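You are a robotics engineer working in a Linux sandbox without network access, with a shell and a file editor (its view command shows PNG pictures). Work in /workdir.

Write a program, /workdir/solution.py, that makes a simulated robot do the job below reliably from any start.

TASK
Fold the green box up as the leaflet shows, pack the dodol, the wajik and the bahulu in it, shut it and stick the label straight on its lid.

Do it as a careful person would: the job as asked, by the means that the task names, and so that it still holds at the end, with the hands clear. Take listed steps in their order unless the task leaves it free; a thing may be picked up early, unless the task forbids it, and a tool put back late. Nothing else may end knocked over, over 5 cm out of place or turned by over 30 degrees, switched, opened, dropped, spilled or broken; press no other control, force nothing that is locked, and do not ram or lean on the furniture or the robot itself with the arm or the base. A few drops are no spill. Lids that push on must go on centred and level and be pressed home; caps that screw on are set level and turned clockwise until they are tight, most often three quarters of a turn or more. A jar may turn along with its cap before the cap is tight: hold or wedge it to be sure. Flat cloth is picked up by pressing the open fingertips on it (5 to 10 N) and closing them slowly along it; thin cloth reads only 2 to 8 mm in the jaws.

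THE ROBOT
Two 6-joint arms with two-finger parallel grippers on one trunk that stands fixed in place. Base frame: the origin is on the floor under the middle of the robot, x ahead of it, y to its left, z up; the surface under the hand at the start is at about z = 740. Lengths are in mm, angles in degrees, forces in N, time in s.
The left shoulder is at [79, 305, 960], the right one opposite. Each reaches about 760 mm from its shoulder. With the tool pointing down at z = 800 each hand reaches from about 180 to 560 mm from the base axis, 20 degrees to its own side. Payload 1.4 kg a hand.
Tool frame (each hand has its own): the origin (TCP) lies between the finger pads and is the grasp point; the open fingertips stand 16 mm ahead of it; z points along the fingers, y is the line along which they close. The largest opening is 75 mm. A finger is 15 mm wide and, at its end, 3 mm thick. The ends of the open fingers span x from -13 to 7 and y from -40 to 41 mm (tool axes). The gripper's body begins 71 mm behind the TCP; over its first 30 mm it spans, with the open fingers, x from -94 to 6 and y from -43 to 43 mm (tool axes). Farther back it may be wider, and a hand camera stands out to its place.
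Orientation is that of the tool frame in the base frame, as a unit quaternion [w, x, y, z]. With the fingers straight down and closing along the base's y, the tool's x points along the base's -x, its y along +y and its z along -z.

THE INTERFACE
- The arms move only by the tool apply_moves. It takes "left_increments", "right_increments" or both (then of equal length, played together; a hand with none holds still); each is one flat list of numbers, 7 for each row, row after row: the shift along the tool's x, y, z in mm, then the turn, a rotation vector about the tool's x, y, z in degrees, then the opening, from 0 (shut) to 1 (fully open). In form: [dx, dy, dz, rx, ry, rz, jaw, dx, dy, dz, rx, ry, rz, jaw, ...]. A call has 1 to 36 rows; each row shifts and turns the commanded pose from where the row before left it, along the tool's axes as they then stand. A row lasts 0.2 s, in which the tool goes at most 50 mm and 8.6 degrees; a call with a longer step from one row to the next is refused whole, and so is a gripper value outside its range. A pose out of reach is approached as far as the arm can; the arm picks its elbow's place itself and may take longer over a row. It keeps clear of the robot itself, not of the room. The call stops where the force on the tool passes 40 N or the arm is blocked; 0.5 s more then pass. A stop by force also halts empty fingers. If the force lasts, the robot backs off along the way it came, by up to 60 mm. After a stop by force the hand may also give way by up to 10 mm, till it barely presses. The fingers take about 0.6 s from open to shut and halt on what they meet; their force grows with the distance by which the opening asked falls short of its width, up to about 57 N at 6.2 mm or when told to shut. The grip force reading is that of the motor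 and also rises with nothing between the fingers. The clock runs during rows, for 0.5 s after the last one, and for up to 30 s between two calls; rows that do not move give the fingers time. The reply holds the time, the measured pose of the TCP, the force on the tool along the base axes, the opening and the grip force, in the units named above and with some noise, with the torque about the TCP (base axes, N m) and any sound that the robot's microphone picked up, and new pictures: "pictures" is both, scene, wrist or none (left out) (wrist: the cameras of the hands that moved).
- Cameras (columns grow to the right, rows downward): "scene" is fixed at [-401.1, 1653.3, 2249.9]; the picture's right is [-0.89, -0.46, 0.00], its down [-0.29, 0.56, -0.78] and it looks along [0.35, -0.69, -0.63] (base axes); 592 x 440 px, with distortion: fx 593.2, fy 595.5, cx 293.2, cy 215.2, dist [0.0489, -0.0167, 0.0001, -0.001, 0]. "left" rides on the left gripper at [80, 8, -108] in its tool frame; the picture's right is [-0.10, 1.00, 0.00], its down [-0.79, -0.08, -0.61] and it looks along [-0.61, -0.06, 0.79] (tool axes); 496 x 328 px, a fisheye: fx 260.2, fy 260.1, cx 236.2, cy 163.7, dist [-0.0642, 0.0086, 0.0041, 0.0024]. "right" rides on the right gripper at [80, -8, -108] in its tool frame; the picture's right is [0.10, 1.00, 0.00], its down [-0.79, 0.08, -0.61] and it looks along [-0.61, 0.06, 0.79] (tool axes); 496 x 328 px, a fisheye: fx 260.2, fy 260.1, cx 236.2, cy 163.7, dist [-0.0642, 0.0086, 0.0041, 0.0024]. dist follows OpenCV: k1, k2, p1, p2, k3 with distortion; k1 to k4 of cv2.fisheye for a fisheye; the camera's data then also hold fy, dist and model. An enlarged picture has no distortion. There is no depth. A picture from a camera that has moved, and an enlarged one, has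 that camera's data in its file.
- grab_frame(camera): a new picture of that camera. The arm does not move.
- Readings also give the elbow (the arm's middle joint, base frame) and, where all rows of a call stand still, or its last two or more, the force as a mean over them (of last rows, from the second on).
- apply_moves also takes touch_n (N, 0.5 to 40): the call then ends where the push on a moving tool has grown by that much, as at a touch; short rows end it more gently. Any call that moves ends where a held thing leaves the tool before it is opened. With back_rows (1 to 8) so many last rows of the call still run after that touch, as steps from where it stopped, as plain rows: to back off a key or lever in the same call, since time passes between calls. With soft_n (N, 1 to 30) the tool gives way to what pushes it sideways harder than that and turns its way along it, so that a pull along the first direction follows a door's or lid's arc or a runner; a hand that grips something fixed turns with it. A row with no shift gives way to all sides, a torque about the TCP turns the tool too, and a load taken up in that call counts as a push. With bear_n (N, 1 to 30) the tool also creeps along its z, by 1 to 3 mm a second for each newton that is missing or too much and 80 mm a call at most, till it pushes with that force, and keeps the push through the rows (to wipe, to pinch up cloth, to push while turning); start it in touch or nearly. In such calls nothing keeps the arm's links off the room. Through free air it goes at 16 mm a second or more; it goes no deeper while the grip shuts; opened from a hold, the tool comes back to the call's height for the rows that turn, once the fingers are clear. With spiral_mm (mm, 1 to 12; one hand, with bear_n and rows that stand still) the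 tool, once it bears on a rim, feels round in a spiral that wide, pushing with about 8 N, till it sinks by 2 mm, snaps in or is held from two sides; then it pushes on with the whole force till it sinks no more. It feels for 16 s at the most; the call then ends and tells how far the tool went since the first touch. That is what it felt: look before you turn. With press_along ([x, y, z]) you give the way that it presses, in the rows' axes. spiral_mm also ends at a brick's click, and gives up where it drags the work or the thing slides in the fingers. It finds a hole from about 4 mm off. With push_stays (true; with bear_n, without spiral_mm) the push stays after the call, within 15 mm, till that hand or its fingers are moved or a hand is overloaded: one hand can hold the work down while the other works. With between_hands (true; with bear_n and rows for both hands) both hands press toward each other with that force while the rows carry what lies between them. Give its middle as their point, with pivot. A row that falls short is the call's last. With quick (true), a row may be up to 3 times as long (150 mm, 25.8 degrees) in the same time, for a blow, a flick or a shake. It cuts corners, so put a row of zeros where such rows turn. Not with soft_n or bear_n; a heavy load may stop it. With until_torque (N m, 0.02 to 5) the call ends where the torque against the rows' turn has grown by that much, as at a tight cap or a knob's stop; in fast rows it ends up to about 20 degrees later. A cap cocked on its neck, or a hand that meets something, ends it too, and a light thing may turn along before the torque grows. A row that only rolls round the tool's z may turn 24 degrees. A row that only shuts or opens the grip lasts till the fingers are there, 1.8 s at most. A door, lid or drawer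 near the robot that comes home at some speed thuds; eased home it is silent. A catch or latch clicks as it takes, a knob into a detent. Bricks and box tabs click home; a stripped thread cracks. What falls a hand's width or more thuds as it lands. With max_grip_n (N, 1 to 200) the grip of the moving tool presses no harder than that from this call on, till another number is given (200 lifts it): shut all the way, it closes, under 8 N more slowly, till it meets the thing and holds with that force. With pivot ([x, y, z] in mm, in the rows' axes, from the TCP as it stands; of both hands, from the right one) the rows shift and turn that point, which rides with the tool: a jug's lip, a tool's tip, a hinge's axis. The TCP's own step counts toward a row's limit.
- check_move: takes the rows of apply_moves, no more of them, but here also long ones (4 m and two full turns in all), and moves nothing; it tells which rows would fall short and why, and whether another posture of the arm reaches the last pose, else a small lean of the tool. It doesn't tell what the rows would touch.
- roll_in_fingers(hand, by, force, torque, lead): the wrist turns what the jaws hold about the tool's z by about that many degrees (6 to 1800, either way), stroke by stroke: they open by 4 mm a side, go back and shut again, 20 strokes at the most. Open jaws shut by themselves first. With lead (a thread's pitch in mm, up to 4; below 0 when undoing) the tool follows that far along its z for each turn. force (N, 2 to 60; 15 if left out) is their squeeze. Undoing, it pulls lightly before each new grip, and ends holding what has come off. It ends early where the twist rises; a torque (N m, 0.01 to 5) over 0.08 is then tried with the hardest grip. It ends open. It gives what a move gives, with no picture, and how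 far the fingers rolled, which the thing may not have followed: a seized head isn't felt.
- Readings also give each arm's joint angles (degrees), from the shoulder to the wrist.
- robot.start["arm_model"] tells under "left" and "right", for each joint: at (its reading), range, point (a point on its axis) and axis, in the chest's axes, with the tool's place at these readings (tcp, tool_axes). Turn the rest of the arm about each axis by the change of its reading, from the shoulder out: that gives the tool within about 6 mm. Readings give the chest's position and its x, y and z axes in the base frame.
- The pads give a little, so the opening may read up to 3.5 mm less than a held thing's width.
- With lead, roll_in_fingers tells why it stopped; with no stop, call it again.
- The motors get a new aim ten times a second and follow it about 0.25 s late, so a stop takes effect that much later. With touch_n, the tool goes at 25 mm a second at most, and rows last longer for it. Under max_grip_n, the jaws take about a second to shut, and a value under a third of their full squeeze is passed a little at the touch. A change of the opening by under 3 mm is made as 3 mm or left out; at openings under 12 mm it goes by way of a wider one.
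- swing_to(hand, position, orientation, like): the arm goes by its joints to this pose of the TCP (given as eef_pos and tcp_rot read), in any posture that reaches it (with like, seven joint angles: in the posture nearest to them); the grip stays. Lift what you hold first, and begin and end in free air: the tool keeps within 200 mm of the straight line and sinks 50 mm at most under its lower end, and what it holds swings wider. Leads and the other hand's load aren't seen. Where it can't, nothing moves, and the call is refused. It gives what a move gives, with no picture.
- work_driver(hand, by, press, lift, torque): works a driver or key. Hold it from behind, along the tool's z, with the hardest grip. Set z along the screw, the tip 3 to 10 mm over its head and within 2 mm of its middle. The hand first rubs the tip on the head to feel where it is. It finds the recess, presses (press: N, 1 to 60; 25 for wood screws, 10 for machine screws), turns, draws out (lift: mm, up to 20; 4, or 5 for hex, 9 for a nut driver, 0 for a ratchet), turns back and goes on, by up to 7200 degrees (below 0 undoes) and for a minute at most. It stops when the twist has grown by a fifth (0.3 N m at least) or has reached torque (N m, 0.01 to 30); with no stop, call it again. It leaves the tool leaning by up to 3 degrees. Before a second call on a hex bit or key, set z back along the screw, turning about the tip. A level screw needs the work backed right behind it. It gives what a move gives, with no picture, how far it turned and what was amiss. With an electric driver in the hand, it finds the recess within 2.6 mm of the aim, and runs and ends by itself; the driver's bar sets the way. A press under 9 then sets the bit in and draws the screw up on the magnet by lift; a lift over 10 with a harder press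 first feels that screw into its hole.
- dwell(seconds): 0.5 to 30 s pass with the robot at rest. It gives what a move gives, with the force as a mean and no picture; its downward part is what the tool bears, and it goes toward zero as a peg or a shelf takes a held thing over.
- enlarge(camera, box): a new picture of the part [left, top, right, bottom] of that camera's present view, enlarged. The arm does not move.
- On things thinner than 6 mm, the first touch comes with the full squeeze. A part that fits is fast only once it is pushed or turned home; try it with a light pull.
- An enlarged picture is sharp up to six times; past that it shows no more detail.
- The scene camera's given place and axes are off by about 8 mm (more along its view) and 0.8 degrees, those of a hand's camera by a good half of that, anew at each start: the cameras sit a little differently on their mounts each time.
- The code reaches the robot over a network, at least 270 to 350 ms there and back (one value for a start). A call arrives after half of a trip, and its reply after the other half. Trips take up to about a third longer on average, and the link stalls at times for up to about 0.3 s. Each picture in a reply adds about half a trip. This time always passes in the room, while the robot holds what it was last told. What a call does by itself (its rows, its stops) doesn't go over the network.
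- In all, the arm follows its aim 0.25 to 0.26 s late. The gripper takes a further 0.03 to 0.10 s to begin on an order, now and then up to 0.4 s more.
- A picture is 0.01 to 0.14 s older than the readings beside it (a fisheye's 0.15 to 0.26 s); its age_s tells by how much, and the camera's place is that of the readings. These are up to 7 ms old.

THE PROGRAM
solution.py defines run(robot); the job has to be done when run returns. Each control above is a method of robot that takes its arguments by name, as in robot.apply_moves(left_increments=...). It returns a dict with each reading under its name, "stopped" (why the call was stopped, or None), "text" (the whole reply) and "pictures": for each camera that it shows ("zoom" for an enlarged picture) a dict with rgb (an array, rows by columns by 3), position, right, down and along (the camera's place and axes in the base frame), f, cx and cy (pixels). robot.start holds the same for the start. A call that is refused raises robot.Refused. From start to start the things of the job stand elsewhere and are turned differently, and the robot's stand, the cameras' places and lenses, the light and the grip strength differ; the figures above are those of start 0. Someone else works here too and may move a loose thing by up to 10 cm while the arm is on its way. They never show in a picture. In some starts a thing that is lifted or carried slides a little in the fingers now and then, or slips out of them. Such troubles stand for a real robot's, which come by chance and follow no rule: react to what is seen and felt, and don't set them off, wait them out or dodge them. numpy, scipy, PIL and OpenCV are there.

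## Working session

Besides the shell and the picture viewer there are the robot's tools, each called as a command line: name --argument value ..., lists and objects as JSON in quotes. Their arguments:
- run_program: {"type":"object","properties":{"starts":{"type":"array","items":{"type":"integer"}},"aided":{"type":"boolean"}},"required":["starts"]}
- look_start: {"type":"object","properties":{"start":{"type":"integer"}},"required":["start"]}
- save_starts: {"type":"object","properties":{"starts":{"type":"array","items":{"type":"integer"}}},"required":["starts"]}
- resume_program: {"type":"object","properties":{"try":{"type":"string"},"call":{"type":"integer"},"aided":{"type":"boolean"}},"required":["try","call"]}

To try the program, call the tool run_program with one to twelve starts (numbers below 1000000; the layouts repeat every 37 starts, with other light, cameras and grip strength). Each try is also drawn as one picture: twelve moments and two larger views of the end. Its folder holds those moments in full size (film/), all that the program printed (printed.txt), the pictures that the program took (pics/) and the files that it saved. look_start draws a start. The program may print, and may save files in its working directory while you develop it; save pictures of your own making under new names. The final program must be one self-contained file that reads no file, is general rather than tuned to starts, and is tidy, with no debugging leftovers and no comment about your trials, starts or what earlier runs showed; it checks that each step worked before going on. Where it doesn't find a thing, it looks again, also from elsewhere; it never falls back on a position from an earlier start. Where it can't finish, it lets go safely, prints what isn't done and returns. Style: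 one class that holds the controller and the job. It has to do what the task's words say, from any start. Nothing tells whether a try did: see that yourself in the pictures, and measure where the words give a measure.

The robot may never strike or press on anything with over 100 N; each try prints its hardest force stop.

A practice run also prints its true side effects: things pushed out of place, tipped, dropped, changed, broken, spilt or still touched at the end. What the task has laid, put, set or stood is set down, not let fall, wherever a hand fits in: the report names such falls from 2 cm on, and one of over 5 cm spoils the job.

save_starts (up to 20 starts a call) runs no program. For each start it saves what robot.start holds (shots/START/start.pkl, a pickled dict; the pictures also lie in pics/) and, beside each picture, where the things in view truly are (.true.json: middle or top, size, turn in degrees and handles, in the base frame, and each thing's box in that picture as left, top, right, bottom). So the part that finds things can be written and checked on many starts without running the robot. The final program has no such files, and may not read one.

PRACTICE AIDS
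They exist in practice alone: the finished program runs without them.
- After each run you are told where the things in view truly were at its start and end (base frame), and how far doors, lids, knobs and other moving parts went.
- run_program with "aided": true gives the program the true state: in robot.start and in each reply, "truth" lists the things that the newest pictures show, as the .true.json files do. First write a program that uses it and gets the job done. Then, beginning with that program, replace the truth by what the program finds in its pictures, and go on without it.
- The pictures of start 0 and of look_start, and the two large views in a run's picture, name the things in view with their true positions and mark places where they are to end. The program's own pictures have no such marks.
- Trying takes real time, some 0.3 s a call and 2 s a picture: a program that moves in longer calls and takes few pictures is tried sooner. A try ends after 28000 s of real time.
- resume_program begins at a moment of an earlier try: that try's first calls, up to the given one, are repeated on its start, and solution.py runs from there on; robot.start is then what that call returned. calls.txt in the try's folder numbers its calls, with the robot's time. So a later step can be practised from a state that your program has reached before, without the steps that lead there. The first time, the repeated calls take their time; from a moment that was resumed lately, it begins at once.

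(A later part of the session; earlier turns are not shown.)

```bash
cd /workdir
for n in 86 76 85 75; do echo "##### $n"; ./sq.sh 046_start$n 1500; done; cat v/dry046.txt | cut -c1-110
```

```text
##### 86
# runs/046_start86/outtxt

105 lever left inner l [385 95 54] c48 | li=25(23)
144 lever right inner l [388 104 53] c59 | ri=25(24)
178 lever front l [385 103 54] c70 | front=22(24)
208 fold front from 56 to 142 r [381 106 54] ~!STOPPED stopped in row 10 (right hand): the held thing left the tool;  | front=19(19)
258 slide by front r [294 163 53] to [364 133 37] ~!SOUND heard thud !SNAG the flap is not in the fingers NONE NONE NONE NONE NONE NONE NONE NONE NONE
341 slide by front l [293 164 53] to [363 134 37] NONE c126 !SNAG the flap is not in the fingers NONE NONE NONE NONE NONE NONE NONE NONE NONE
438 slide by front l [293 164 53] to [388 139 45] NONE c154 !SNAG the flap is not in the fingers NONE NONE NONE NONE NONE NONE NONE NONE NONE
536 slide by front l [293 164 53] to [296 170 61] NONE c182 !SNAG the flap is not in the fingers NONE NONE NONE NONE NONE NONE NONE NONE NONE
639 slide by front l [293 164 53] to [296 170 61] NONE c210 !SNAG the flap is not in the fingers NONE NONE NONE NONE NONE NONE NONE NONE NONE
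739 slide by front l [293 164 53] to [388 139 45] NONE c238 !SNAG the flap is not in the fingers NONE NONE NONE NONE NONE NONE NONE NONE NONE
828 slide by front l [293 164 53] to [388 139 45] NONE c267 !SNAG the flap is not in the fingers NONE NONE NONE NONE NONE NONE NONE NONE NONE
919 slide by front l [293 164 53] to [363 114 37] NONE c294 !SNAG the flap is not in the fingers NONE NONE NONE NONE NONE NONE NONE NONE NONE
1014 slide by front l [293 164 53] to [293 144 53] NONE c322 !SNAG the flap is not in the fingers NONE NONE NONE NONE NONE NONE NONE NONE NONE
1102 slide by front l [293 164 53] to [296 170 61] NONE c351 !SNAG the flap is not in the fingers NONE NONE NONE NONE NONE NONE NONE NONE NONE
1190 slide by front l [293 164 53] to [388 139 45] NONE c378 !SNAG the flap is not in the fingers NONE NONE NONE NONE NONE NONE NONE NONE NONE
1285 slide by front l [293 164 53] to [296 170 61] NONE c406 !SNAG the flap is not in the fingers NONE NONE NONE NONE NONE NONE NONE NONE NONE
1389 slide by front l [293 164 53] to [363 134 37] NONE c433 !SNAG the flap is not in the fingers NONE NONE NONE NONE NONE NONE NONE NONE NONE
1470 slide by front l [293 164 53] to [363 134 37] NONE c459 !SNAG the flap is not in the fingers NONE NONE NONE NONE NONE NONE NONE NONE NONE
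1569 slide by front l [293 164 53] to [293 144 53] NONE c487 !SNAG the flap is not in the fingers NONE NONE NONE NONE NONE NONE NONE NONE NONE
1675 slide by front l [293 164 53] to [363 134 37] NONE c515 !SNAG the flap is not in the fingers NONE NONE NONE NONE NONE NONE NONE NONE NONE
1778 slide by front l [293 164 53] to [293 144 53] NONE c542 !SNAG the flap is not in the fingers NONE NONE NONE NONE NONE NONE NONE NONE NONE
1869 slide by front l [293 164 53] to [296 170 61] NONE c570 !SNAG the flap is not in the fingers NONE NONE NONE NONE NONE NONE NONE NONE NONE
1954 slide by front l [293 164 53] to [296 170 61] NONE c596 !SNAG the flap is not in the fingers NONE NONE NONE NONE NONE NONE NONE NONE NONE
2040 slide by front l [293 164 53] to [296 170 61] NONE c623 !SNAG the flap is not in the fingers NONE NONE NONE NONE NONE NONE NONE NONE NONE
2132 slide by front l [293 164 53] to [388 139 45] NONE c652 !SNAG the flap is not in the fingers NONE NONE NONE NONE NONE NONE NONE NONE NONE
2237 slide by front l [293 164 53] to [368 139 45] NONE c680 !SNAG the flap is not in the fingers NONE NONE NONE NONE NONE NONE NONE NONE NONE
2337 slide by front l [293 164 53] to [337 130 29] NONE c708 !SNAG the flap is not in the fingers NONE NONE NONE NONE NONE NONE NONE NONE NONE
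2434 slide by front l [293 164 53] to [296 170 61] NONE c735 !SNAG the flap is not in the fingers NONE NONE NONE NONE NONE NONE NONE NONE NONE
##### 76
# runs/046_start76/outtxt

98 lever front r [364 -210 -57] c44 | front=23(24)
130 fold front from 56 to 95 r [363 -212 -58] ~| front=45(46)
146 fold front from 90 to 142 l [369 -211 -57] ~| front=84(83)
187 slide by front r [368 -196 -56] to [363 -170 -32] c76 | front=84(83)
212 lever right inner r [363 -172 -32] c86 | ri=25(24)
244 lever tuck l [358 -169 -33] c97 | tuck=23(24)
277 slide by front r [355 -170 -32] to [312 -176 -80] c108 | front=83(83)
296 lever left inner r [314 -177 -79] c117 | li=28(24)
332 slide by front r [313 -182 -78] to [321 -201 -54] c128 | front=83(83) li=28(24)
350 lift the lid l [312 -200 -54] !SNAG the step would fall short: row 26 (row 26: the arm would meet the | back=1(-0) li=28(24)
371 lift the lid l [312 -200 -54] ~| back=51(51) li=28(24)
405 slide by front r [311 -200 -53] to [305 -150 -21] c160 | front=84(83) back=41(43) li=28(24) !SNAG NOSTEP | li=27(24)
465 push back l [305 -150 -22] c177 | back=84(82) lid=-0(-27) tuck=9(-37) li=27(24)
521 slide by front r [305 -150 -22] to [343 -149 -46] c187 | front=81(83) lid=-19(-26) tuck=-44(-37) lbe=-6(1) li=27(24)
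549 push right back ear r [343 -142 -45] c198 | lid=-20(-26) tuck=-43(-37) li=27(24) rbe=78(78)
607 push left back ear l [342 -144 -45] c212 | lid=-23(-26) lbe=74(77)
657 push right front ear r [342 -144 -45] c225 | lbe=74(77) rfe=75(74)
707 slide by front r [342 -146 -44] to [382 -166 -44] c235 | front=83(84) lbe=74(77) ri=3(24)
733 push left front ear l [380 -166 -44] c246 | front=83(88) lfe=74(76) rbe=81(78) ri=3(24)
777 slide by front r [382 -163 -44] to [379 -159 -60] c257 | front=84(84) rbe=81(78) ri=3(24)
795 fold left inner from 84 to 95 l [375 -164 -59] c265 NONE NONE NONE NONE NONE NONE NONE NONE NONE
892 slide by front r [374 -165 -59] to [372 -161 -75] NONE c291 !SNAG the flap is not in the fingers NONE NONE NONE NONE NONE NONE NONE NONE NONE
982 slide by front r [374 -165 -59] to [374 -125 -59] NONE c318 !SNAG the flap is not in the fingers NONE NONE NONE NONE NONE NONE NONE NONE NONE
1090 slide by front r [374 -165 -59] to [373 -143 -67] NONE c345 !SNAG the flap is not in the fingers NONE NONE NONE NONE NONE NONE NONE NONE NONE
1191 slide by front r [374 -165 -59] to [373 -163 -67] NONE c373 !SNAG the flap is not in the fingers NONE NONE NONE NONE NONE NONE NONE NONE NONE
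1285 slide by front r [374 -165 -59] to [373 -143 -67] NONE c399 !SNAG the flap is not in the fingers NONE NONE NONE NONE NONE NONE NONE NONE NONE
1395 slide by front r [374 -165 -59] to [373 -143 -67] NONE c426 !SNAG the flap is not in the fingers NONE NONE NONE NONE NONE NONE NONE NONE NONE
1496 slide by front r [374 -165 -59] to [353 -163 -67] NONE c452 !SNAG the flap is not in the fingers NONE NONE NONE NONE NONE NONE NONE NONE NONE
1595 slide by front r [374 -165 -59] to [353 -163 -67] NONE c478 !SNAG the flap is not in the fingers NONE NONE NONE NONE NONE NONE NONE NONE NONE
1701 slide by front r [374 -165 -59] to [373 -163 -67] NONE c504 !SNAG the flap is not in the fingers NONE NONE NONE NONE NONE NONE NONE NONE NONE
1792 slide by front r [374 -165 -59] to [373 -143 -67] NONE c530 !SNAG the flap is not in the fingers NONE NONE NONE NONE NONE NONE NONE NONE NONE
1891 slide by front r [374 -165 -59] to [373 -163 -67] NONE c556 !SNAG the flap is not in the fingers NONE NONE NONE NONE NONE NONE NONE NONE NONE
1996 slide by front r [374 -165 -59] to [373 -163 -67] NONE c582 !SNAG the flap is not in the fingers NONE NONE NONE NONE NONE NONE NONE NONE NONE
2112 slide by front r [374 -165 -59] to [353 -163 -67] NONE c610 !SNAG the flap is not in the fingers NONE NONE NONE NONE NONE NONE NONE NONE NONE
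2224 slide by front r [374 -165 -59] to [353 -163 -67] NONE c638 !SNAG the flap is not in the fingers NONE NONE NONE NONE NONE NONE NONE NONE NONE
2330 slide by front r [374 -165 -59] to [373 -163 -67] NONE c665 !SNAG the flap is not in the fingers NONE NONE NONE NONE NONE NONE NONE NONE NONE
2429 slide by front r [374 -165 -59] to [373 -163 -67] NONE c691 !SNAG the flap is not in the fingers NONE NONE NONE NONE NONE NONE NONE NONE NONE
##### 85
# runs/046_start85/outtxt

114 lever tuck r [365 138 -170] c44 | tuck=2(2)
146 lever front l [366 133 -170] c55 | front=0(0)
179 lever tuck r [365 135 -170] c66 | tuck=4(4)
210 lever front l [364 132 -171] c77 | front=23(24)
241 fold front from 56 to 142 l [363 135 -171] c89 | front=84(84)
285 lever tuck r [367 128 -172] c101 | tuck=12(12) lfe=-5(-1)
321 lever tuck r [367 132 -172] c112 | tuck=31(32) lfe=-5(-1)
352 slide by front l [367 133 -173] to [362 122 -141] c123 | front=83(84) lfe=-5(-1)
368 lever left inner l [364 124 -142] c131 | lfe=-5(-1) li=25(24)
402 slide by front l [360 121 -141] to [322 92 -101] c142 | front=83(84) lfe=-5(-1)
420 lever right inner l [319 94 -102] c151 | lfe=-5(-1) ri=25(24)
457 slide by front l [319 98 -102] to [308 117 -126] c162 | front=83(84)
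475 lift the lid r [307 117 -126] ~| back=57(58)
516 slide by front l [306 115 -127] to [306 75 -127] c184 | front=84(84) back=52(53)
545 slide by front l [302 80 -127] to [305 83 -135] c191 | front=84(84) back=51(52)
564 push back r [304 84 -134] c202 | back=87(85) lbe=-2(-6) rbe=-2(-18)
620 slide by front l [301 83 -136] to [361 43 -128] c212 | front=82(84) rbe=-8(-18)
651 push left back ear l [356 51 -128] c223 | lbe=76(76) lw=2(-1)
710 push left front ear l [353 49 -128] c238 | lfe=71(73)
757 slide by front l [354 48 -129] to [375 90 -137] c249 | front=88(84)
784 push right back ear r [371 91 -138] c260 | back=81(76) li=28(24) rbe=63(67)
829 slide by front l [372 89 -138] to [392 68 -130] c270 | front=84(84) lbe=78(75) li=28(24) rbe=63(66)
856 push right front ear r [387 76 -130] c281 | rfe=73(75)
900 fold left inner from 56 to 112 l [388 77 -130] ~| front=82(85) li=51(52) rfe=71(75)
926 raise left l [376 70 -130] c305 | front=81(85) lbe=76(92) lo=49(50) li=52(36) rfe=70(75)
963 roll left l [380 75 -129] !SNAG the box is not as it was | front=81(75) lo=50(50) li=35(36) rfe=70(75)
981 roll left l [379 74 -128] c329 ~!STOPPED stopped in row 14 (left hand): the held thing left the tool; t !SOUND heard click, click | front=89(75) back=87(76) rfe=72(75)
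1076 slide by front r [383 75 -129] to [403 114 -113] c363 | front=91(90)
1097 fold right inner from 56 to 95 r [400 114 -113] c370 | rbe=62(66) ri=43(43)
1117 raise right r [398 113 -114] c381 | rbe=63(84) ro=45(89)
1152 roll right r [397 117 -115] c398 !STOPPED stopped in row 1 (right hand): the arm was blocked; the comman !STOPPED stopped in row 1 (right hand): the arm was blocked; the comman !SOUND heard click, click !TRAY DONE
1261 put the dodol l [396 116 -115] c441
1314 put the wajik l [396 117 -115] NONE c470
1358 put the wajik l [395 118 -116] c499
1384 make room l [396 119 -115] c513
1429 put the bahulu l [396 119 -115] c539
1450 push the wajik in l [396 120 -114] c551
1469 push the dodol in l [397 117 -115] c562
1486 slide by front r [398 120 -115] to [378 159 -91] c574
1509 bend left wing at -18 l [383 158 -92] c584 | lw=92(92)
1553 bend right wing at 18 r [386 154 -91] c599 | rw=91(93)
1600 slide by front l [386 154 -92] to [446 154 -108] c612
1624 fold the tuck r [440 155 -108] NONE c620 | tuck=59(60) !SNAG NOSTEP !SNAG NOSTEP !SNAG NOSTEP
1699 slide by front r [441 153 -108] to [421 93 -132] c639
1717 shut the lid r [426 92 -132] c646 | lid=25(22) !SNAG NOSTEP | lid=25(22) !SNAG NOSTEP !SNAG NOSTEP | lid=25(22)
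1791 shut the lid r [406 106 -134] c679 | lid=64(61) !SNAG NOSTEP | tuck=102(106) !SNAG NOSTEP | tuck=100(106) !SNAG NOSTEP | tuck=99(106)
1850 shut the lid l [404 105 -133] c711 | lid=90(91)
1899 press the lid home l [422 87 -133] c735 | lid=91(91) tuck=85(89) !SNAG the label can't be brought to the lid !SNAG the label can't be brought to the lid !SNAG the label can't be brought to the lid !SNAG the label can't be brought to the lid !SNAG the label can't be brought to the lid !SNAG the label can't be brought to the lid !SNAG the label can't be brought to the lid !SNAG the label can't
##### 75
# runs/046_start75/outtxt

103 lever tuck l [217 139 -86] c52 | tuck=9(10)
139 lever tuck l [216 140 -86] c63 | tuck=30(30)
173 slide by tuck l [213 137 -86] to [293 77 -86] ~!STOPPED stopped in row 5 (left hand): the held thing left the tool; th c76 | tuck=39(38)
191 lever right inner r [272 82 -86] c83 | ri=0(0)
225 lever left inner l [273 86 -87] c95 | li=21(22)
259 lever right inner r [270 84 -86] c106 | ri=25(24)
289 slide by left inner l [272 91 -87] to [298 91 -63] ~!STOPPED left hand out of reach, approached as far as the arm can row 6 !SNAG the arm stopped: left hand out of reach, approach
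310 lever front l [296 67 -65] c129 | front=22(23)
351 fold front from 84 to 95 r [299 73 -65] ~!STOPPED stopped in row 4 (right hand): the held thing left the tool; t c144 | front=46(47)
373 fold front from 90 to 142 l [314 82 -62] c154 | front=83(82)
418 lift the lid l [317 95 -61] c167 | back=52(51) lid=-1(8) tuck=11(6)
453 push back l [320 101 -62] c178 | back=80(80) lbe=-0(-4)
504 push right back ear r [302 90 -55] c191 | lfe=-6(-1) lbe=-4(-1) rbe=73(73)
555 push right front ear r [303 86 -54] c204 | front=78(81) lfe=-6(-1) lbe=-4(-1) rfe=72(72) rw=-3(1)
601 slide by front l [301 84 -54] to [298 111 -78] c214 | front=82(82) lfe=-6(-1) lbe=-4(-1) rw=-3(1)
625 push left back ear l [302 111 -77] c224 | back=76(69) lbe=72(69) rw=-3(1)
675 slide by front l [307 110 -80] to [307 73 -96] c236 | front=82(82) rbe=77(73)
711 push left front ear l [322 76 -94] c246 | lfe=72(71) rbe=77(73)
757 fold left inner from 56 to 112 l [322 76 -95] ~| li=52(55) rbe=77(73)
788 raise left l [319 60 -93] c272 | lo=48(50) li=50(44)
834 slide by front l [317 60 -92] to [298 85 -108] c287 | front=82(82) lfe=71(77) lo=49(43) li=50(43)
852 push lid r [297 83 -108] c298 | back=70(81) lid=18(13) lfe=71(77) lo=49(43) li=50(43)
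895 slide by front l [291 82 -106] to [332 44 -114] NONE c308 | front=82(82) back=71(74) lid=18(12) li=52(43)
912 slide by front l [323 52 -115] to [322 50 -107] c315 | front=82(82) li=52(43)
932 raise left l [322 49 -107] c326 | back=71(74) lfe=75(71) lo=34(76) li=51(47) rbe=76(73)
973 raise left l [327 56 -107] c342 | back=70(74) lbe=71(90) lo=47(49) li=51(43) rbe=77(73)
1018 roll left l [325 59 -106] c358 | front=79(82) lfe=73(90) lo=46(50) lt=34(23) li=61(71) rbe=77(73)
1077 slide by front l [330 62 -104] to [351 64 -112] c380 | front=81(82) lfe=74(78) lt=34(23) li=62(71) rbe=76(73)
1092 roll left l [345 68 -111] c390 ~!STOPPED stopped in row 6 (left hand): the held thing left the tool; th ~!SOUND
1370 slide by front r [350 67 -112] to [390 107 -112] NONE c485 NONE | front=90(90) rfe=68(72) rbe=77(73)
1394 fold right inner from 56 to 95 r [389 110 -113] !STOPPED stopped in row 7 (right hand): the force on the tool passed it !SNAG the arm stopped: stopped in row 7 (right hand): the force on the  | rbe=77(73) ri=23(22)
1410 fold right inner from 66 to 100 r [389 110 -112] ~| rbe=77(73) ri=46(46)
1429 slide by front r [391 113 -113] to [451 34 -129] NONE c513 NONE | front=90(90)
1458 raise right r [448 36 -129] c525 | rfe=70(84) ro=45(90) ri=45(40)
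1496 roll right r [447 37 -129] c542 !STOPPED stopped in row 1 (right hand): the arm was blocked; the comman !STOPPED stopped in row 1 (right hand): the force on the tool passed it ~!SOUND
1607 put the dodol l [451 35 -128] c587
1657 put the wajik l [446 37 -128] c616
1679 make room l [448 37 -127] c630
1725 put the bahulu l [449 40 -127] c657
1747 push the wajik in l [455 36 -127] c669
1766 push the dodol in l [454 32 -127] c680
1782 slide by front r [457 36 -127] to [397 36 -111] c692
1803 bend left wing at -18 l [399 37 -111] c703 | lw=94(94)
1852 slide by front r [400 39 -110] to [400 19 -94] NONE c715
1867 bend right wing at 18 r [394 17 -95] c725 | rw=91(92) !SNAG NOSTEP
1921 slide by front r [395 21 -95] to [435 82 -127] c740
1948 fold the tuck r [436 85 -127] NONE c747 | tuck=48(48)
1991 shut the lid r [445 80 -127] c756 | lid=89(91)
2038 press the lid home l [427 82 -132] c781 | lid=92(91) tuck=90(88) !STOPPED stopped in row 4 (right hand): the force on the tool passed it !SNAG the arm stopped: stopped in row 4 (right hand): the force on the  !STOPPED stopped in row 2 (right hand): the force on the tool passed it !SNAG the arm stopped: stopped in row 2 (right hand): the force on the  !STOPPED stopped in row 2 (right hand): t
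0 [ 363.  128. -136.] edge 175 | 42 steps 10 slides 1412s cpu 125 |  Lli Lt Lf Ff Ff >351,140,-114 Lri >317,18
1 [222. 133. -87.] edge 156 | 43 steps 11 slides 1449s cpu 101 |  Lt >282,133,-87 Lri >292,132,-85 Lli >317,11
2 [ 368. -205.  -57.] edge 180 | 44 steps 11 slides 1460s cpu 145 |  Lli Lf Ff Ff >332,-153,-42 Lri Lt liftlid
3 [425. -61.  50.] edge 285 | 42 steps 11 slides 1437s cpu 110 |  Lli Lf Ff Lt >421,-46,-56 Lri >451,-75,-39 >
4 [ 366.  -59. -118.] edge 183 | 42 steps 10 slides 1474s cpu 106 |  Lli Lri Lf Ff >350,-33,-125 Lt >337,3,-12
5 [461.  50. 141.] edge 178 | 42 steps 9 slides 1440s cpu 139 |  Lt Lf Ff Lri >332,70,-155 Lli >327,112,-154 >
6 [ 251.  -17. -112.] edge 123 | 44 steps 11 slides 1482s cpu 212 |  Lli Lt >287,22,-88 Lri >301,0,-63 Lf Ff F
7 [438. -87.  -5.] edge 173 | 41 steps 9 slides 1402s cpu 242 |  Lt Lf Ff >376,-104,-36 Lri >424,-109,-28 Lli 
8 [ 349.  -46. -103.] edge 194 | 41 steps 8 slides 1407s cpu 319 |  Lli Lri Lf Ff Ff >328,1,-121 Lt >329,11,-1
9 [311.  24. -86.] edge 141 | 50 steps 15 slides 1612s cpu 247 |  Lli Lri >273,24,-109 Lt >302,13,-109 Lf Ff F
10 [ 325.   72. -140.] edge 176 | 43 steps 9 slides 1441s cpu 218 |  Lli Lt Lf Ff Ff >347,62,-107 Lri >331,72,
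11 [ 369.  140. -171.] edge 160 | 44 steps 11 slides 1445s cpu 165 |  Lli Lt Lf Ff >334,118,-110 Lri >331,128,
12 [389.  88.  53.] edge 236 | 42 steps 9 slides 1520s cpu 165 |  Lli Lri Lf Ff >405,67,42 Lt >370,22,-20 lift
13 [419.  20. 156.] edge 231 | 40 steps 9 slides 1384s cpu 134 |  Lt Lf Ff >350,-64,-124 Lli >336,-91,-104 Lri
14 [ 283.  -23. -118.] edge 134 | 41 steps 8 slides 1413s cpu 142 |  Lli Lt Lf Ff Ff >298,5,-92 Lri >302,37,-1
15 [514.  98. 135.] edge 280 | 38 steps 7 slides 1359s cpu 137 |  Lri Lt Lf Ff >468,-9,48 Lli >469,13,-7 >450,
16 [541.  69. 121.] edge 290 | 41 steps 9 slides 1429s cpu 163 |  Lt Lri >446,56,105 Lf Ff Ff >469,17,51 Lli >
17 [524.  63.  72.] edge 172 | 44 steps 10 slides 1489s cpu 199 |  Lt >446,76,88 Lri Lf Lli Ff Ff >410,1,-32 l
18 [440. -18. -63.] edge 284 | 38 steps 6 slides 1379s cpu 168 |  Lf Ff Lli >417,74,-149 Lri Lt >400,93,-161 l
19 [ 343.  121. -106.] edge 221 | 40 steps 8 slides 1405s cpu 154 |  Lli Lri Lf Ff Ff >318,97,-79 Lt >352,9,-4
20 [367.  59. -65.] edge 177 | 41 steps 10 slides 1377s cpu 230 |  Lli Lri Lf Ff >339,27,-53 Lt liftlid >327,8
21 [324. -73. -74.] edge 190 | 47 steps 14 slides 1523s cpu 224 |  Lri >309,-65,-58 Lt Lf Ff Ff >311,-51,-83 L
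22 [305. -53. -88.] edge 222 | 42 steps 9 slides 1446s cpu 151 |  Lli Lri >305,-66,-96 Lt >322,-61,-102 Lf Ff 
23 [368.  42. -87.] edge 227 | 42 steps 10 slides 1404s cpu 182 |  Lli Lri Lf Ff >333,67,-78 >315,70,-81 Lt >3
24 [444. -63.  10.] edge 188 | 39 steps 8 slides 1382s cpu 122 |  Lt Lf Ff >373,-18,-42 Lri >416,-19,-32 Lli l
25 [ 420.    9. -116.] edge 219 | 40 steps 9 slides 1385s cpu 143 |  Lli Lf Ff Lri >344,-36,-130 Lt liftlid >4
26 [441.  28. -94.] edge 276 | 40 steps 6 slides 1463s cpu 125 |  Lli Lri Lf Ff Pf >421,58,-149 Lt liftlid >45
```

```bash
cd /workdir; for n in 56 79 80; do echo "##### $n"; ./sq.sh 046_start$n 330 | awk '$1>1050 || /TRAY/'; done; echo "#### 51";  ./sq.sh 046_start51 260 | awk '$1>500'
```

```text
##### 56
1071 raise right r [337 126 -64] c352 | back=76(80) lfe=71(74) rbe=74(89) ro=46(48) rw=5(1)
1109 slide by front l [336 122 -64] to [336 104 -72] c366 | front=84(84) lbe=70(67) rfe=74(80) rbe=74(89) rw=4(1)
1132 roll right r [334 105 -71] c377 ~!SOUND heard click, click NONE | rw=4(1)
1230 slide by front l [350 110 -73] to [370 110 -89] c410 | front=91(91) rw=4(1)
1250 fold left inner from 56 to 112 l [363 115 -88] c417 | li=51(54)
1273 slide by front l [362 97 -87] to [402 57 -87] c426 | front=92(91)
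1288 slide by front l [395 63 -87] to [435 22 -63] c433 | front=92(91)
1304 raise left l [432 23 -63] c443 | lfe=72(90) lo=44(90) li=52(42)
1341 roll left l [432 21 -63] c460 !SOUND heard click, click !TRAY DONE
1439 put the dodol l [432 24 -63] c497
1494 put the wajik l [432 22 -63] !SOUND heard thud ~!SNAG the arm stopped: stopped in row 9 (left hand): the held thing lef c538
1542 put the wajik l [431 22 -63] c550
1571 make room l [431 22 -63] c564
1623 put the bahulu l [432 22 -63] c591
1647 push the dodol in l [435 19 -62] c602
1667 push the wajik in r [435 20 -63] c613
1685 slide by front l [437 16 -62] to [437 -23 -78] c625
1704 bend right wing at -18 r [437 -17 -77] c636 | rw=94(92)
1752 slide by front l [437 -20 -78] to [417 -40 -94] c648 NONE
1773 bend left wing at 0 l [425 -32 -92] c661 | lw=95(93)
1820 slide by front r [424 -33 -92] to [425 -114 -52] c673
1841 fold the tuck l [421 -113 -51] NONE c681 | tuck=48(51)
1895 slide by front l [432 -101 -50] to [352 -21 -50] c691
1925 shut the lid l [356 -26 -51] c698 | lid=21(19)
1976 shut the lid l [329 -40 -54] c721 | lid=50(50)
2020 shut the lid r [325 -41 -54] c747 | lid=57(62)
2060 shut the lid r [324 -39 -53] c769 | lid=57(62)
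2095 shut the lid r [341 -33 -53] c791 | lid=58(66)
2134 shut the lid r [360 -20 -51] c813 | lid=59(66)
2169 shut the lid r [380 -5 -50] c835 | lid=59(66)
2204 shut the lid r [399 9 -51] c857 | lid=61(66)
##### 79
1065 slide by front l [374 128 -107] to [394 108 -99] c383 | front=95(91) rbe=70(73) ri=34(39)
1078 fold right inner from 56 to 112 r [389 113 -99] c391 | ri=49(53)
1108 raise right r [382 112 -99] c403 | rfe=70(84) rbe=71(90) ro=46(90) ri=47(42)
1147 roll right r [381 109 -99] c419 !STOPPED stopped in row 1 (right hand): the arm was blocked; the comman !SOUND heard click, click ~!TRAY DONE
1270 put the dodol l [384 110 -99] c471
1322 put the wajik l [384 111 -98] c501
1346 make room l [385 109 -99] c515 !SNAG the bahulu is not where it was
1413 put the bahulu l [383 111 -99] c556
1434 push the wajik in l [383 111 -98] c568
1453 push the dodol in l [384 111 -98] c579
1469 slide by front l [385 111 -99] to [325 110 -83] c590
1485 bend right wing at 18 r [325 110 -83] c601 | rw=93(92)
1531 slide by front l [322 107 -83] to [302 127 -91] c612
1546 bend left wing at 0 l [299 126 -92] c622 | lw=94(94)
1594 slide by front l [298 127 -92] to [438 127 -116] c634
1620 fold the tuck r [430 130 -115] NONE c642 | tuck=56(55)
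1673 slide by front r [450 118 -117] to [330 18 -117] c652
1704 shut the lid r [338 25 -117] c659 | lid=59(58)
1751 shut the lid l [326 27 -116] c685 | lid=56(63)
1791 shut the lid l [334 18 -116] c706 | lid=52(51) tuck=95(89)
1834 shut the lid r [368 2 -114] c728 | lid=52(59)
1874 shut the lid r [382 -5 -116] c750 | lid=55(62)
1909 shut the lid l [402 -14 -117] c773 | lid=57(63)
1950 shut the lid l [422 -29 -116] c795 | lid=57(62)
2002 shut the lid l [443 -37 -117] c819 | lid=59(64)
##### 80
1160 roll right r [413 -18 -84] !SNAG the box is not as it was | rbe=68(71) ro=22(21) ri=39(33)
1176 fold right inner from 56 to 95 r [411 -15 -84] c415 | ri=56(52)
1192 raise right r [389 -21 -85] c426 | rbe=70(90) ro=42(90) rt=-11(1) ri=54(41)
1228 roll right r [389 -16 -85] c442 !STOPPED stopped in row 1 (right hand): the force on the tool passed it ~!SOUND heard click, click !TRAY DONE
1351 put the dodol l [393 -18 -84] NONE c495
1388 put the dodol l [393 -18 -84] c524
1442 put the wajik l [389 -17 -84] c553
1474 make room l [390 -15 -84] c571
1522 put the bahulu l [389 -14 -84] c599
1547 push the wajik in l [391 -15 -84] c611
1566 push the dodol in l [392 -16 -84] c622
1583 bend right wing at 0 r [392 -13 -85] c636 | rw=94(93)
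1626 bend left wing at 18 l [390 -14 -86] c649 | tuck=8(3) lw=92(93)
1674 slide by front l [388 -14 -85] to [468 -114 -61] c661 | tuck=8(3)
1699 fold the tuck l [459 -109 -62] NONE c668 | tuck=52(53)
1745 slide by front l [468 -106 -63] to [408 -106 -47] c678
1762 shut the lid l [415 -102 -47] c685 | lid=48(47)
1800 shut the lid r [415 -99 -48] c708 | lid=48(48)
1842 shut the lid r [431 -87 -48] c730 | lid=46(48) tuck=88(83)
1877 shut the lid r [443 -82 -49] c752 | lid=80(64)
1912 press the lid home r [456 -58 -51] | lid=80(64) c774 | lid=66(66) tuck=94(105)
1938 press the lid home r [461 -55 -52] NONE c784 | lid=66(64) tuck=108(106)
1968 press the lid home r [456 -58 -52] c795 | lid=62(62) tuck=105(106)
1997 shut the lid r [463 -57 -53] c806 | lid=44(48) tuck=91(82)
2033 shut the lid r [476 -33 -52] c828 | lid=79(70)
2073 press the lid home r [501 -25 -51] c850 | lid=95(64) tuck=107(106) | lid=93(68) tuck=91(104)
2108 press the lid home l [492 0 -55] c866 NONE | lid=64(62) tuck=109(105)
2153 shut the lid r [482 13 -59] c880 | lid=49(48) tuck=76(82)
2186 shut the lid l [506 32 -64] c902 | lid=81(62) tuck=98(105)
2238 press the lid home l [507 31 -65] NONE c928 | lid=63(64) tuck=106(105)
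2281 shut the lid l [507 32 -65] c943 | lid=43(48) tuck=88(82) lw=89(92) !SNAG NOSTEP | lid=42(48) tuck=105(82)
2348 shut the lid l [533 41 -70] c976 | lid=49(48)
2396 shut the lid l [547 46 -80] c1001 | lid=68(64) | tuck=101(105)
2443 press the lid home l [555 50 -85] c1027 NONE NONE | lid=29(30) tuck=93(98)
#### 51
541 push left front ear l [315 22 -131] c196 | lfe=68(69) lbe=70(76) li=32(28) rfe=-0(-6) rbe=0(-9)
588 slide by front l [314 23 -130] to [375 84 -138] c207 | front=83(83) lbe=70(75) li=32(28) rfe=-0(-6) rbe=-4(-9)
623 push right back ear r [375 86 -139] c218 | back=82(74) lfe=66(69) lbe=71(75) li=32(28) rfe=-0(-6) rbe=59(60)
678 push right front ear r [394 86 -135] c232 | front=75(83) lbe=72(75) li=32(28) rfe=89(53)
723 fold left inner from 56 to 112 l [400 87 -134] ~| lfe=66(69) li=57(52)
746 push right front ear r [392 83 -134] c258 | front=79(82) li=56(52) rfe=75(78)
785 raise left l [393 83 -134] c271 | back=77(82) lfe=68(74) lbe=76(102) lo=48(51) li=57(38) rfe=73(78)
820 roll left l [394 86 -134] c288 ~!STOPPED stopped in row 7 (left hand): the held thing left the tool; th !SOUND heard click, click | front=88(74) back=86(82) rfe=73(78)
913 slide by front l [396 87 -134] to [415 106 -126] c321 | front=92(90) rfe=73(78)
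936 fold right inner from 84 to 95 r [414 101 -127] c329 | ri=40(38)
957 raise right r [409 92 -127] c340 !STOPPED right hand out of reach, approached as far as the arm can row  !SNAG the arm stopped: right hand out of reach, approached as far as th | rfe=74(80) ro=5(15) rt=-0(31) ri=54(39)
987 slide by front l [421 107 -127] to [460 106 -119] c356 | front=89(91) rfe=74(78) ro=5(15) rt=-0(31) ri=54(39)
1012 raise right r [456 105 -120] c369 | rfe=76(84) rbe=60(90) ro=26(90) rt=1(25) ri=56(12) rw=24(20)
1053 slide by front l [458 111 -121] to [457 111 -113] c384 | front=92(90) rfe=76(85) rbe=60(90) ro=26(90) rt=1(25) ri=56(12) rw=24(20)
1074 raise right r [452 111 -114] c395 !SNAG the flap is not in the fingers | rfe=75(83) ro=22(25) rt=-5(20) ri=40(4) rw=25(20)
1107 fold right inner from 56 to 112 l [451 105 -113] c405 | rbe=78(60) ro=17(10) rt=-7(27) ri=48(20)
1131 raise right r [436 124 -110] c417 | front=82(88) back=79(88) rbe=78(90) ro=38(39) rt=-9(31) ri=46(8)
1179 slide by front l [434 117 -110] to [475 -80 -126] c431 | front=82(83) rbe=76(61) rt=-7(30) ri=49(8) !SNAG NOSTEP | rbe=76(61) rt=-7(30) ri=49(8)
1228 raise right r [477 -80 -126] c450 !SNAG the flap is not in the fingers NONE | ro=37(37) rt=-8(30) ri=46(7)
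1304 slide by front r [445 -145 -126] to [372 -104 129] c468 | front=86(83) rt=-9(30) ri=45(7) !SNAG NOSTEP | rt=-9(30) ri=44(7)
1392 push lid r [369 -112 129] c497 NONE NONE NONE | lid=15(11) ro=7(11) rt=-9(30) ri=46(7)
1470 raise right l [386 -69 144] c522 | front=79(83) rfe=77(87) rbe=60(86) ro=36(80) rt=-8(30) ri=45(5)
1526 slide by front l [390 -66 147] to [370 -86 147] | rt=-9(30) ri=43(5) !SNAG the box is not as it was | front=78(79) ro=38(35) rt=-9(30) ri=42(5)
1543 slide by front l [391 -77 142] to [369 -96 150] c546 | front=84(83) ro=37(28) rt=-9(30) ri=42(5)
1556 fold right inner from 56 to 95 l [371 -94 149] NONE c553 | rt=1(32) ri=38(10)
1584 raise right l [377 -84 149] c568 NONE | ro=26(31) rt=-6(32) ri=55(17)
1653 raise right l [405 -105 150] c592 | ro=27(43) rt=-5(32) ri=56(17)
1695 slide by front r [426 -106 149] to [410 -90 133] c606 | front=80(83) ro=27(19) rt=-5(32) ri=56(17) !SNAG NOSTEP | ro=27(19) rt=-5(32) ri=56(17)
1777 push lid l [410 -100 133] c631 NONE | back=75(78) lid=13(10) ro=-10(12) rt=-8(32) ri=53(17)
1830 slide by front r [414 -101 132] to [336 -44 116] c645 | front=83(83) ro=-9(12) rt=-8(32) ri=53(17)
1854 raise right l [333 -45 116] NONE c656 !SNAG the flap is not in the fingers NONE NONE | back=73(77) lid=13(10) ro=15(16) rt=-7(29) ri=54(14) !SNAG NOSTEP | lid=13(10) rt=-7(29) ri=53(14)
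1945 slide by front r [342 -80 120] to [424 -145 96] c681 | front=82(83) rbe=62(58) rt=-6(29) ri=54(14)
1982 slide by front r [421 -139 96] to [397 -110 136] c688 | front=83(83) rbe=62(58) rt=-6(29) ri=54(14)
2009 raise right l [397 -114 135] c703 | front=83(86) back=71(75) ro=44(85) rt=-8(29) ri=51(11) !SNAG NOSTEP | rt=-11(29) ri=47(11)
2108 roll right l [403 -110 133] c737 | rfe=77(89) ro=46(48) rt=35(33) ri=66(67) rw=65(73) !SNAG NOSTEP
2204 slide by front r [427 -97 122] to [404 -73 138] c771 | front=84(83)
2240 roll right l [408 -78 138] c786 NONE | front=80(77) ro=48(51) rt=33(19) ri=55(67) !SNAG NOSTEP | tuck=21(7) rt=33(19) ri=54(67)
2369 roll right l [415 -83 136] c830 NONE | front=77(70) rfe=81(78) ro=51(50) rt=10(19) ri=74(68) !SNAG NOSTEP | lid=11(8) rfe=74(78) rt=11(19) ri=74(68)
```

```bash
cd /workdir; sed -n 262,325p src/50_pack.py; for n in 45 77 81 87; do echo "##### $n"; ./sq.sh 046_start$n 200 | awk '$1>1400'; done
```

```text
        x, costs = panel.axis * flip[:, None], abs(lean - 40) / 5
        lean = lean * np.where(x[:, 1] > 0.5, -1, 1)
        turns = spin(panel.axis, -yaw) @ aimed(-panel.way * cos(lean[:, None]) + x * sin(lean[:, None]), x)
        peak = WING_PEAK
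        after = self.set_by(rest, peak, FLAP_TIME)

        def at(a, share=1.0, clear=0, back=0, radius=44, **more):
            frame, wide = self.folded({name: a})[name], max(a, 90)
            jaw = radius * max(sin(wide) / cos(yaw), sin(wide + yaw)) + 3 + (peak - wide) / 10
            tip = np.c_[-6.3 * np.sign(lean), np.sign(turns[:, 2, 1]) * (jaw / 2 + 2.7 * max(cos(a), 0)), 0 * flip]
            point = carry(frame, (panel.hinge + radius * panel.way) * (1, 0, 0) + 178 * Y - clear * Z)
            force = frame[:3, 2] * (1, a < 100, 1) * share * self.moment(name, a if share == 1 else peak) / radius
            return to(placed(lid[:3, :3] @ turns, point, tip) @ shift(0, 0, -back), jaw=jaw, at=tip, force=force, angles={name: a}, **more)

        angles = [a for a in (15, 30, 45, 60, 75, 90, 105, 120, 134) if rest + 6 < a < peak - 6]
        step = self.step(
            f"bend {name} at {yaw}", self.push, costs, (name, "lid"), True,
            above=[at(rest, 0, 15, 65)], over=[at(rest, 0, 15)] + [at(a, rows=1 + (a > 100)) for a in (rest, *angles, peak)],
            leave=[at(after + (peak - after) * t, t, radius=38 - 6 * t, rows=3) for t in (0.72, 0.35, 0)]
            + [at(after - 6, 0, 8, radius=38), at(after - 6, 0, 8, 60)])
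        step.holds, step.after, step.disturbs = dict(over=FLAP_TIME), {name: after}, ["lid", "tuck"]
        ways, _, costs = self.pinch_ways("tuck", (10, -10, 35, -35, 58, -58), (0, 14, -14, 28, -28, 42, -42, 55, -55), self.angles["tuck"], 38, True)
        step.holders, step.hold = self.step("hold", None, costs, ("tuck",), above=ways[:1], on=[dict(ways[1], angles={name: 125})]), 1.0
        return step

    def tuck_step(self, peak):
        """A hand pinches the tuck and turns it over, pressing the box to the table through the lid.

        A lid that leans would slide the box under that press, so it gets less of it and is let bow instead.
        """
        rests = {name: self.angles[name] for name in ("lid", "tuck")}
        start, lid = max(rests["tuck"], 0), rests["lid"]
        bow, press = (np.interp(lid, (0, 10), ends) for ends in ((4, 9), (PINCH_PRESS, 0.6)))
        peak = min(peak, peak + 14 - lid - bow)
        ways, grip, costs = self.pinch_ways("tuck", (0, 30, -30, 52, -52, 66, -66), (0, 20, -20, 38, -38, 48, -48, 56, -56, 64, -64, 72, -72, 80, -80), start, 26)
        rest = self.set_by(start, peak, TUCK_TIME)

        def at(a, share):
            return self.linked("tuck", grip, {"lid": lid + bow * share, "tuck": a}, rests, press)

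        step = self.step("fold the tuck", self.fold, costs, ("tuck", "lid"), above=ways[:1], pinch=ways[1:],
                         over=[at(start + (peak - start) * t, t ** 0.5) for t in np.linspace(0, 1, 9)[1:]],
                         back=[at(peak + (rest + 8 - peak) * t, 1 - t / 2) for t in (0.33, 0.67, 1)],
                         leave=self.letting_go("tuck", grip, {"lid": lid + bow / 2, "tuck": rest + 8}))
        step.seconds, step.after, step.disturbs = TUCK_TIME, {"tuck": rest}, ["lid"]
        return step

    def shut_step(self, heel, bent=140):
        """The front finger pushes the tuck down till the jaws hold tuck and lid as a wedge. The hand swings the wedge over
        till the tuck's end is behind the front wall and lets the tuck go, and the rear finger pushes the lid home.

        The hand pushes downward all the while, since a push along the lid's way would slide the box.
        """
        spot, flip, lean = choices((0, 24, -24, 48, -48), (1, -1), (0, 14, -14, 28, -28))
        x, costs = X * flip[:, None], abs(lean) / 4 + abs(spot) / 8
        upright = aimed(-Z * cos(lean[:, None]) + x * sin(lean[:, None]), x)
        start, rest, corner = self.angles["lid"], self.angles["tuck"], self.panels["tuck"].hinge * Y
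        first, second = (np.interp(start, (0, 10, 40), (more, more + 10, 44)) for more in (14, 22))
        caught = max(rest + 12, 100)

        def at(angles, tilt, point, finger, jaw, force, **more):
            tip = np.c_[-6.3 * np.sign(lean), finger * np.sign(upright[:, 1, 1]) * jaw / 2, 0 * lean]
            return to(placed(spin(X, tilt) @ upright, point + X * spot[:, None], tip), jaw=jaw, at=tip, force=force, angles=angles, **more)

##### 45
1427 put the wajik l [416 -32 -98] c514
1461 make room r [415 -32 -98] c533
1523 put the bahulu l [416 -31 -98] NONE c562
1575 put the bahulu l [418 -32 -98] c593
1599 push the dodol in l [417 -33 -98] c605
1618 push the wajik in l [417 -33 -98] c616
1635 bend right wing at 0 r [417 -33 -98] c631 | rw=93(93)
1684 bend left wing at -18 l [418 -35 -98] c645 | lw=91(92)
1737 slide by front r [416 -36 -98] to [416 -77 -58] c658
1757 fold the tuck l [411 -76 -57] c666 | tuck=54(54)
1808 slide by front l [416 -77 -58] to [416 -77 -50] c676
1825 shut the lid l [415 -77 -50] c683 | lid=89(77) tuck=90(100)
1872 press the lid home r [406 -84 -47] c709 | lid=90(91) tuck=90(90)
1963 lay the label r [407 -86 -48] c752
1990 press the label on r [407 -88 -48] c768 | lid=91(91) tuck=100(89) !ALL DONE
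##### 77
1451 put the dodol l [447 9 -102] c504
1501 put the wajik l [450 10 -102] c531
1527 make room l [449 10 -102] c545
1576 put the bahulu l [449 11 -103] c573
1596 push the wajik in l [449 13 -103] c585
1614 push the dodol in l [450 11 -102] c596
1631 slide by front r [451 12 -103] to [451 12 -95] c608
1650 bend left wing at -18 l [450 12 -96] c619 | lw=92(92)
1701 slide by front l [450 15 -95] to [450 35 -87] c633
1720 bend right wing at -18 r [453 31 -88] c644 | rw=91(92)
1769 slide by front l [449 27 -88] to [469 48 -128] c657
1793 fold the tuck r [466 46 -129] NONE c665 | tuck=50(53)
1845 slide by front r [469 42 -128] to [429 42 -128] c675 | tuck=50(53)
1865 shut the lid r [431 39 -128] c682 | lid=89(91)
1907 press the lid home l [426 32 -129] c705 | lid=92(91) tuck=90(88)
1990 lay the label l [423 33 -129] c739
2018 press the label on l [423 31 -129] c755 | lid=89(91) tuck=90(88) !ALL DONE
##### 81
1413 put the dodol r [380 -34 -98] c511
1467 put the wajik l [379 -34 -98] c541
1521 make room l [380 -35 -98] c567
1575 put the bahulu l [381 -34 -98] c596
1622 put the bahulu l [381 -31 -98] c625
1648 push the wajik in l [382 -32 -99] c637
1665 push the dodol in l [382 -34 -98] c646
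1682 bend left wing at 0 l [382 -33 -99] c660 | lw=94(93)
1727 bend right wing at 0 r [384 -33 -98] c673 | rw=93(92) !SNAG NOSTEP
1782 slide by front r [382 -31 -99] to [442 -152 -67] c688
1808 fold the tuck l [437 -145 -67] NONE c696 | tuck=48(50) !SNAG NOSTEP !SNAG NOSTEP
1870 slide by front r [445 -139 -66] to [365 -99 -66] c712
1898 shut the lid l [365 -102 -67] c720 | lid=89(91)
1951 press the lid home r [365 -88 -67] c746 | lid=91(91) tuck=90(88)
2038 lay the label r [364 -90 -66] c785
2068 press the label on r [365 -90 -66] c801 | lid=81(91) tuck=99(88) !ALL DONE
##### 87
1450 put the dodol l [425 50 -130] c532
1496 put the wajik l [423 51 -130] c560
1525 make room l [422 49 -129] c577
1565 put the bahulu l [422 49 -129] c603
1585 push the wajik in l [423 46 -129] c615
1603 push the dodol in l [422 45 -129] c626
1619 slide by front l [425 47 -129] to [345 26 -105] c637
1636 bend left wing at -18 l [347 27 -105] c647 | lw=92(91)
1682 slide by front l [343 28 -105] to [323 47 -81] c659
1701 bend right wing at 0 r [325 50 -81] c670 | rw=94(93)
1749 slide by front l [324 47 -82] to [444 28 -130] c682
1768 fold the tuck r [438 31 -130] c690 | tuck=49(50)
1819 shut the lid r [452 20 -130] c699 | lid=13(12)
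1865 shut the lid r [434 29 -128] c720 | lid=89(91)
1907 press the lid home l [430 23 -127] c746 | lid=92(91) tuck=90(89)
1983 lay the label r [428 26 -127] c780
2013 press the label on l [428 25 -127] c796 | lid=89(91) tuck=86(88) !ALL DONE
```

```bash
cd /workdir; cat an40.py; python3 an40.py '046_start*' | cut -c1-250 | head -80; ls runs/046_start80 | head -20; grep -n "thing \|=== push the\|=== shut\|=== fold the tuck" runs/046_start80/out.txt | cut -c1-150 | tail -32
```

```text
import pickle,glob,re,sys,numpy as np
sys.path.insert(0,'/workdir')
def rel(T,k):
    b=T['green box']; t=T.get(k)
    if not t: return None
    a=np.radians(b['yaw']); d=np.array(t['centre'][:2])-b['centre'][:2]
    x,y=d@(np.cos(a),np.sin(a)),d@(-np.sin(a),np.cos(a)); w=(t['yaw']-b['yaw']+90)%180-90
    return f"{k[0]}({x:.0f},{y:.0f},{w:.0f}{',z%d'%(t['centre'][2]-752) if abs(t['centre'][2]-752)>1 else ''})" if abs(x)<100 and abs(y)<60 else None
for run in sorted(glob.glob('runs/'+sys.argv[1])):
    txt=open(run+'/out.txt').read(); out=[]
    for m in re.finditer(r'^steps (\d+) (\w+)',txt,re.M):
        k=int(m[1])
        if m[2] in('fold','label'): continue
        prev=re.findall(r'=== (\w+ \w+ ?\w*)',txt[:m.start()])[-1]
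        f=glob.glob(f'{run}/ck{k}_call*.pkl')[0]; T=pickle.load(open(f,'rb'))[2]
        s=' '.join(filter(None,(rel(T,n) for n in('dodol','wajik','bahulu'))))
        if s and (not out or out[-1][1]!=s): out.append((prev.split()[0],s))
        pass
    print(run[5:],' | '.join(a+' '+b for a,b in out))
046_start45 put d(-36,-0,-1) | put d(-36,-1,-1) w(35,-1,0) | make d(-55,2,-2) w(52,-1,1) | put d(-56,2,-3) w(54,-0,1) b(-1,3,-2) | push d(-50,3,-3) w(54,-0,1) b(-0,3,-2) | push d(-50,3,-3) w(49,1,-1) b(-0,3,-2) | bend d(-50,2,-3) w(49,1,-1) b(-0,3,-2
046_start51 
046_start56 put d(-37,-7,0) | put d(-37,-7,0) w(32,-0,-1) | make d(-55,-8,2) w(53,1,1) | put d(-56,-6,1) w(53,1,0) b(3,-1,-1) | push d(-51,-6,0) w(53,1,0) b(3,-1,-1) | push d(-51,-6,0) w(52,1,0) b(2,-1,-1) | slide d(-52,-7,1) w(51,1,1) b(2,-1,0) | be
046_start75 put d(-35,2,0) | put d(-34,4,-1) w(36,9,0) | make d(-55,5,-4) w(52,9,4) | put d(-56,5,-4) w(55,9,3) b(-0,10,0) | push d(-56,4,-4) w(48,10,0) b(-0,10,0) | push d(-50,5,-1) w(49,9,0) b(-0,10,0) | slide d(-50,5,-1) w(49,10,0) b(0,10,0) | ben
046_start76 
046_start77 put d(-35,-1,0) | put d(-35,-1,-1) w(36,-4,-2) | make d(-54,-0,-2) w(55,-3,-1) | put d(-57,1,-3) w(57,-2,0) b(-2,-6,-1) | push d(-57,1,-3) w(48,-2,-1) b(-2,-6,-1) | push d(-50,3,-3) w(48,-2,-1) b(-2,-6,-1) | slide d(-49,4,-4) w(49,-2,-2) 
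046_start79 put d(-34,-4,0) | put d(-34,-4,0) w(35,-8,1) | make d(-53,-4,2) w(55,-7,-1) | put d(-56,-3,0) w(59,-7,-1) b(2,-4,0) | push d(-56,-3,0) w(47,-5,0) b(2,-4,0) | push d(-48,-2,0) w(47,-5,0) b(1,-4,0) | slide d(-49,-2,0) w(48,-6,0) b(1,-4,0) |
046_start80 put d(-38,-5,-1) | put d(-38,-5,-1) w(32,-5,-1) | make d(-56,-5,1) w(52,-6,-5) | put d(-57,-6,1) w(66,-8,0) b(-2,1,-1) | push d(-57,-6,1) w(66,-7,0) b(-2,1,-1) | push d(-51,-6,0) w(67,-7,0) b(-2,1,-1) | bend d(-50,-5,0) w(66,-6,1) b(-2,2,
046_start81 put d(-31,2,0) | put d(-31,2,0) w(34,-2,-2) | make d(-50,2,1) w(57,-3,-4) | put d(-56,1,-2) w(57,-3,-4) b(-1,-4,-1) | push d(-56,1,-2) w(50,-1,-6) b(-1,-4,-1) | push d(-50,1,-2) w(50,-2,-6) b(-1,-5,-1) | bend d(-50,3,-3) w(50,-2,-7) b(-1,
046_start85 put d(-37,-4,0) | put d(-37,-4,0) w(33,-2,-1) | make d(-55,-3,0) w(54,-2,-1) | put d(-55,-3,0) w(54,-2,-1) b(-1,-0,0) | push d(-55,-3,0) w(48,-2,-1) b(-1,-0,0) | push d(-51,-2,0) w(48,-2,-1) b(-1,0,0) | slide d(-51,-2,0) w(48,-1,-1) b(-2,
046_start86 
046_start87 put d(-35,-2,-1) | put d(-35,-2,-1) w(34,-5,0) | make d(-53,-1,-3) w(54,-5,-1) | put d(-55,-1,-2) w(56,-5,-1) b(0,4,0) | push d(-55,-1,-2) w(49,-3,-1) b(0,4,0) | push d(-50,0,-1) w(49,-3,-1) b(0,4,0) | slide d(-49,1,-1) w(49,-3,-1) b(-0,4
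calls.txt
ck0_call40.pkl
ck10_call126.pkl
ck11_call139.pkl
ck12_call158.pkl
ck13_call171.pkl
ck14_call185.pkl
ck15_call199.pkl
ck16_call214.pkl
ck17_call221.pkl
ck18_call233.pkl
ck19_call241.pkl
ck1_call40.pkl
ck20_call253.pkl
ck21_call261.pkl
ck22_call277.pkl
ck23_call290.pkl
ck24_call301.pkl
ck25_call309.pkl
ck26_call325.pkl
277:   STOPPED stopped in row 6 (left hand): the held thing left the tool; the commanded pose is now the measured one
339:   KEY stopped in row 6 (right hand) the held thing left the tool; the commanded pose is now the measured one
340:   STOPPED stopped in row 6 (right hand): the held thing left the tool; the commanded pose is now the measured one
381:   thing label far 999 at [ 296.  -339.3] -89 off [ 2.8 -3.4] -0.7
382:   thing feeder far 999 at [ 335.9 -338.5] -89 off [ 2.5 -6.4] -0.7
383:   thing bahulu far 273 at [369.8 331.6] 41 off [-5.8 -0.2] -0.5
384:   thing wajik far 295 at [486.2 257.1] 127 off [-0.5  7.2] -0.6
385:   thing dodol far 0 at [386.4  17.1] -85 off [-4.1 -3.9] 0.3
401:   thing label far 999 at [ 296.  -339.3] -89 off [ 2.8 -3.4] -0.7
402:   thing feeder far 999 at [ 335.9 -338.5] -89 off [ 2.5 -6.4] -0.7
403:   thing bahulu far 319 at [371.5 325.1] 41 off [-2.7  5.8] -0.9
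404:   thing dodol far 0 at [387.2  18.2] -84 off [-3.1 -4.9] 0.8
405:   thing wajik far 0 at [387.7 -50.4] 95 off [ 2.3 -1.7] 0.0
429:   thing label far 999 at [ 296.  -339.3] -89 off [ 2.8 -3.4] -0.7
430:   thing feeder far 999 at [ 335.9 -338.5] -89 off [ 2.5 -6.4] -0.7
431:   thing wajik far 0 at [389.7 -68.5] 95 off [-12.6  -0.6] -1.1
432:   thing dodol far 0 at [386.   37.6] -85 off [-3.8 -4.7] -1.3
433:   thing bahulu far 0 at [397.4 -15.1] -85 off [2.4 3.5] 0.6
435:=== push the wajik in by left t=1547.1 cost -29 along [ 0.   5.6 -8.3] box [391.  -15.2 -84.6] 
442:=== push the dodol in by left t=1566.7 cost -29 along [ 0.   5.6 -8.3] box [392.1 -16.4 -84.3] 
468:=== fold the tuck by left t=1699.9 cost -7 along [ 7.4  1.1 -6.6] box [ 459.6 -109.6  -62.1] 
482:=== shut the lid by left t=1762.0 cost -18 along [ 4.7 -2.1 -8.6] box [ 415.5 -102.6  -47.7] 
493:=== shut the lid by right t=1800.8 cost -31 along [ 0.   1.1 -9.9] box [415.8 -99.5 -48.5] 
504:=== shut the lid by right t=1842.2 cost -31 along [ 0.   1.  -9.9] box [431.3 -87.1 -48.6] 
515:=== shut the lid by right t=1877.0 cost -31 along [  0.    0.7 -10. ] box [443.9 -82.8 -49. ] 
549:=== shut the lid by right t=1997.5 cost -31 along [ 0.   3.4 -9.4] box [463.2 -57.4 -53.3] 
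561:=== shut the lid by right t=2033.1 cost -22 along [ 2.4  0.3 -9.7] box [476.9 -33.9 -52.6] 
591:=== shut the lid by right t=2153.2 cost -25 along [-2.4  3.6 -9. ] box [482.7  13.  -59.1] 
603:=== shut the lid by left t=2186.5 cost -25 along [ 2.4  1.1 -9.6] box [506.5  32.6 -64.4] 
626:=== shut the lid by left t=2281.4 cost -25 along [ 2.4  3.3 -9.1] box [507.2  32.  -65.2] 
645:=== shut the lid by left t=2348.5 cost -23 along [ 4.7  0.1 -8.8] box [533.5  41.5 -70.8] 
657:=== shut the lid by left t=2396.0 cost -23 along [ 4.7  1.2 -8.7] box [547.9  46.3 -80.7] 
```

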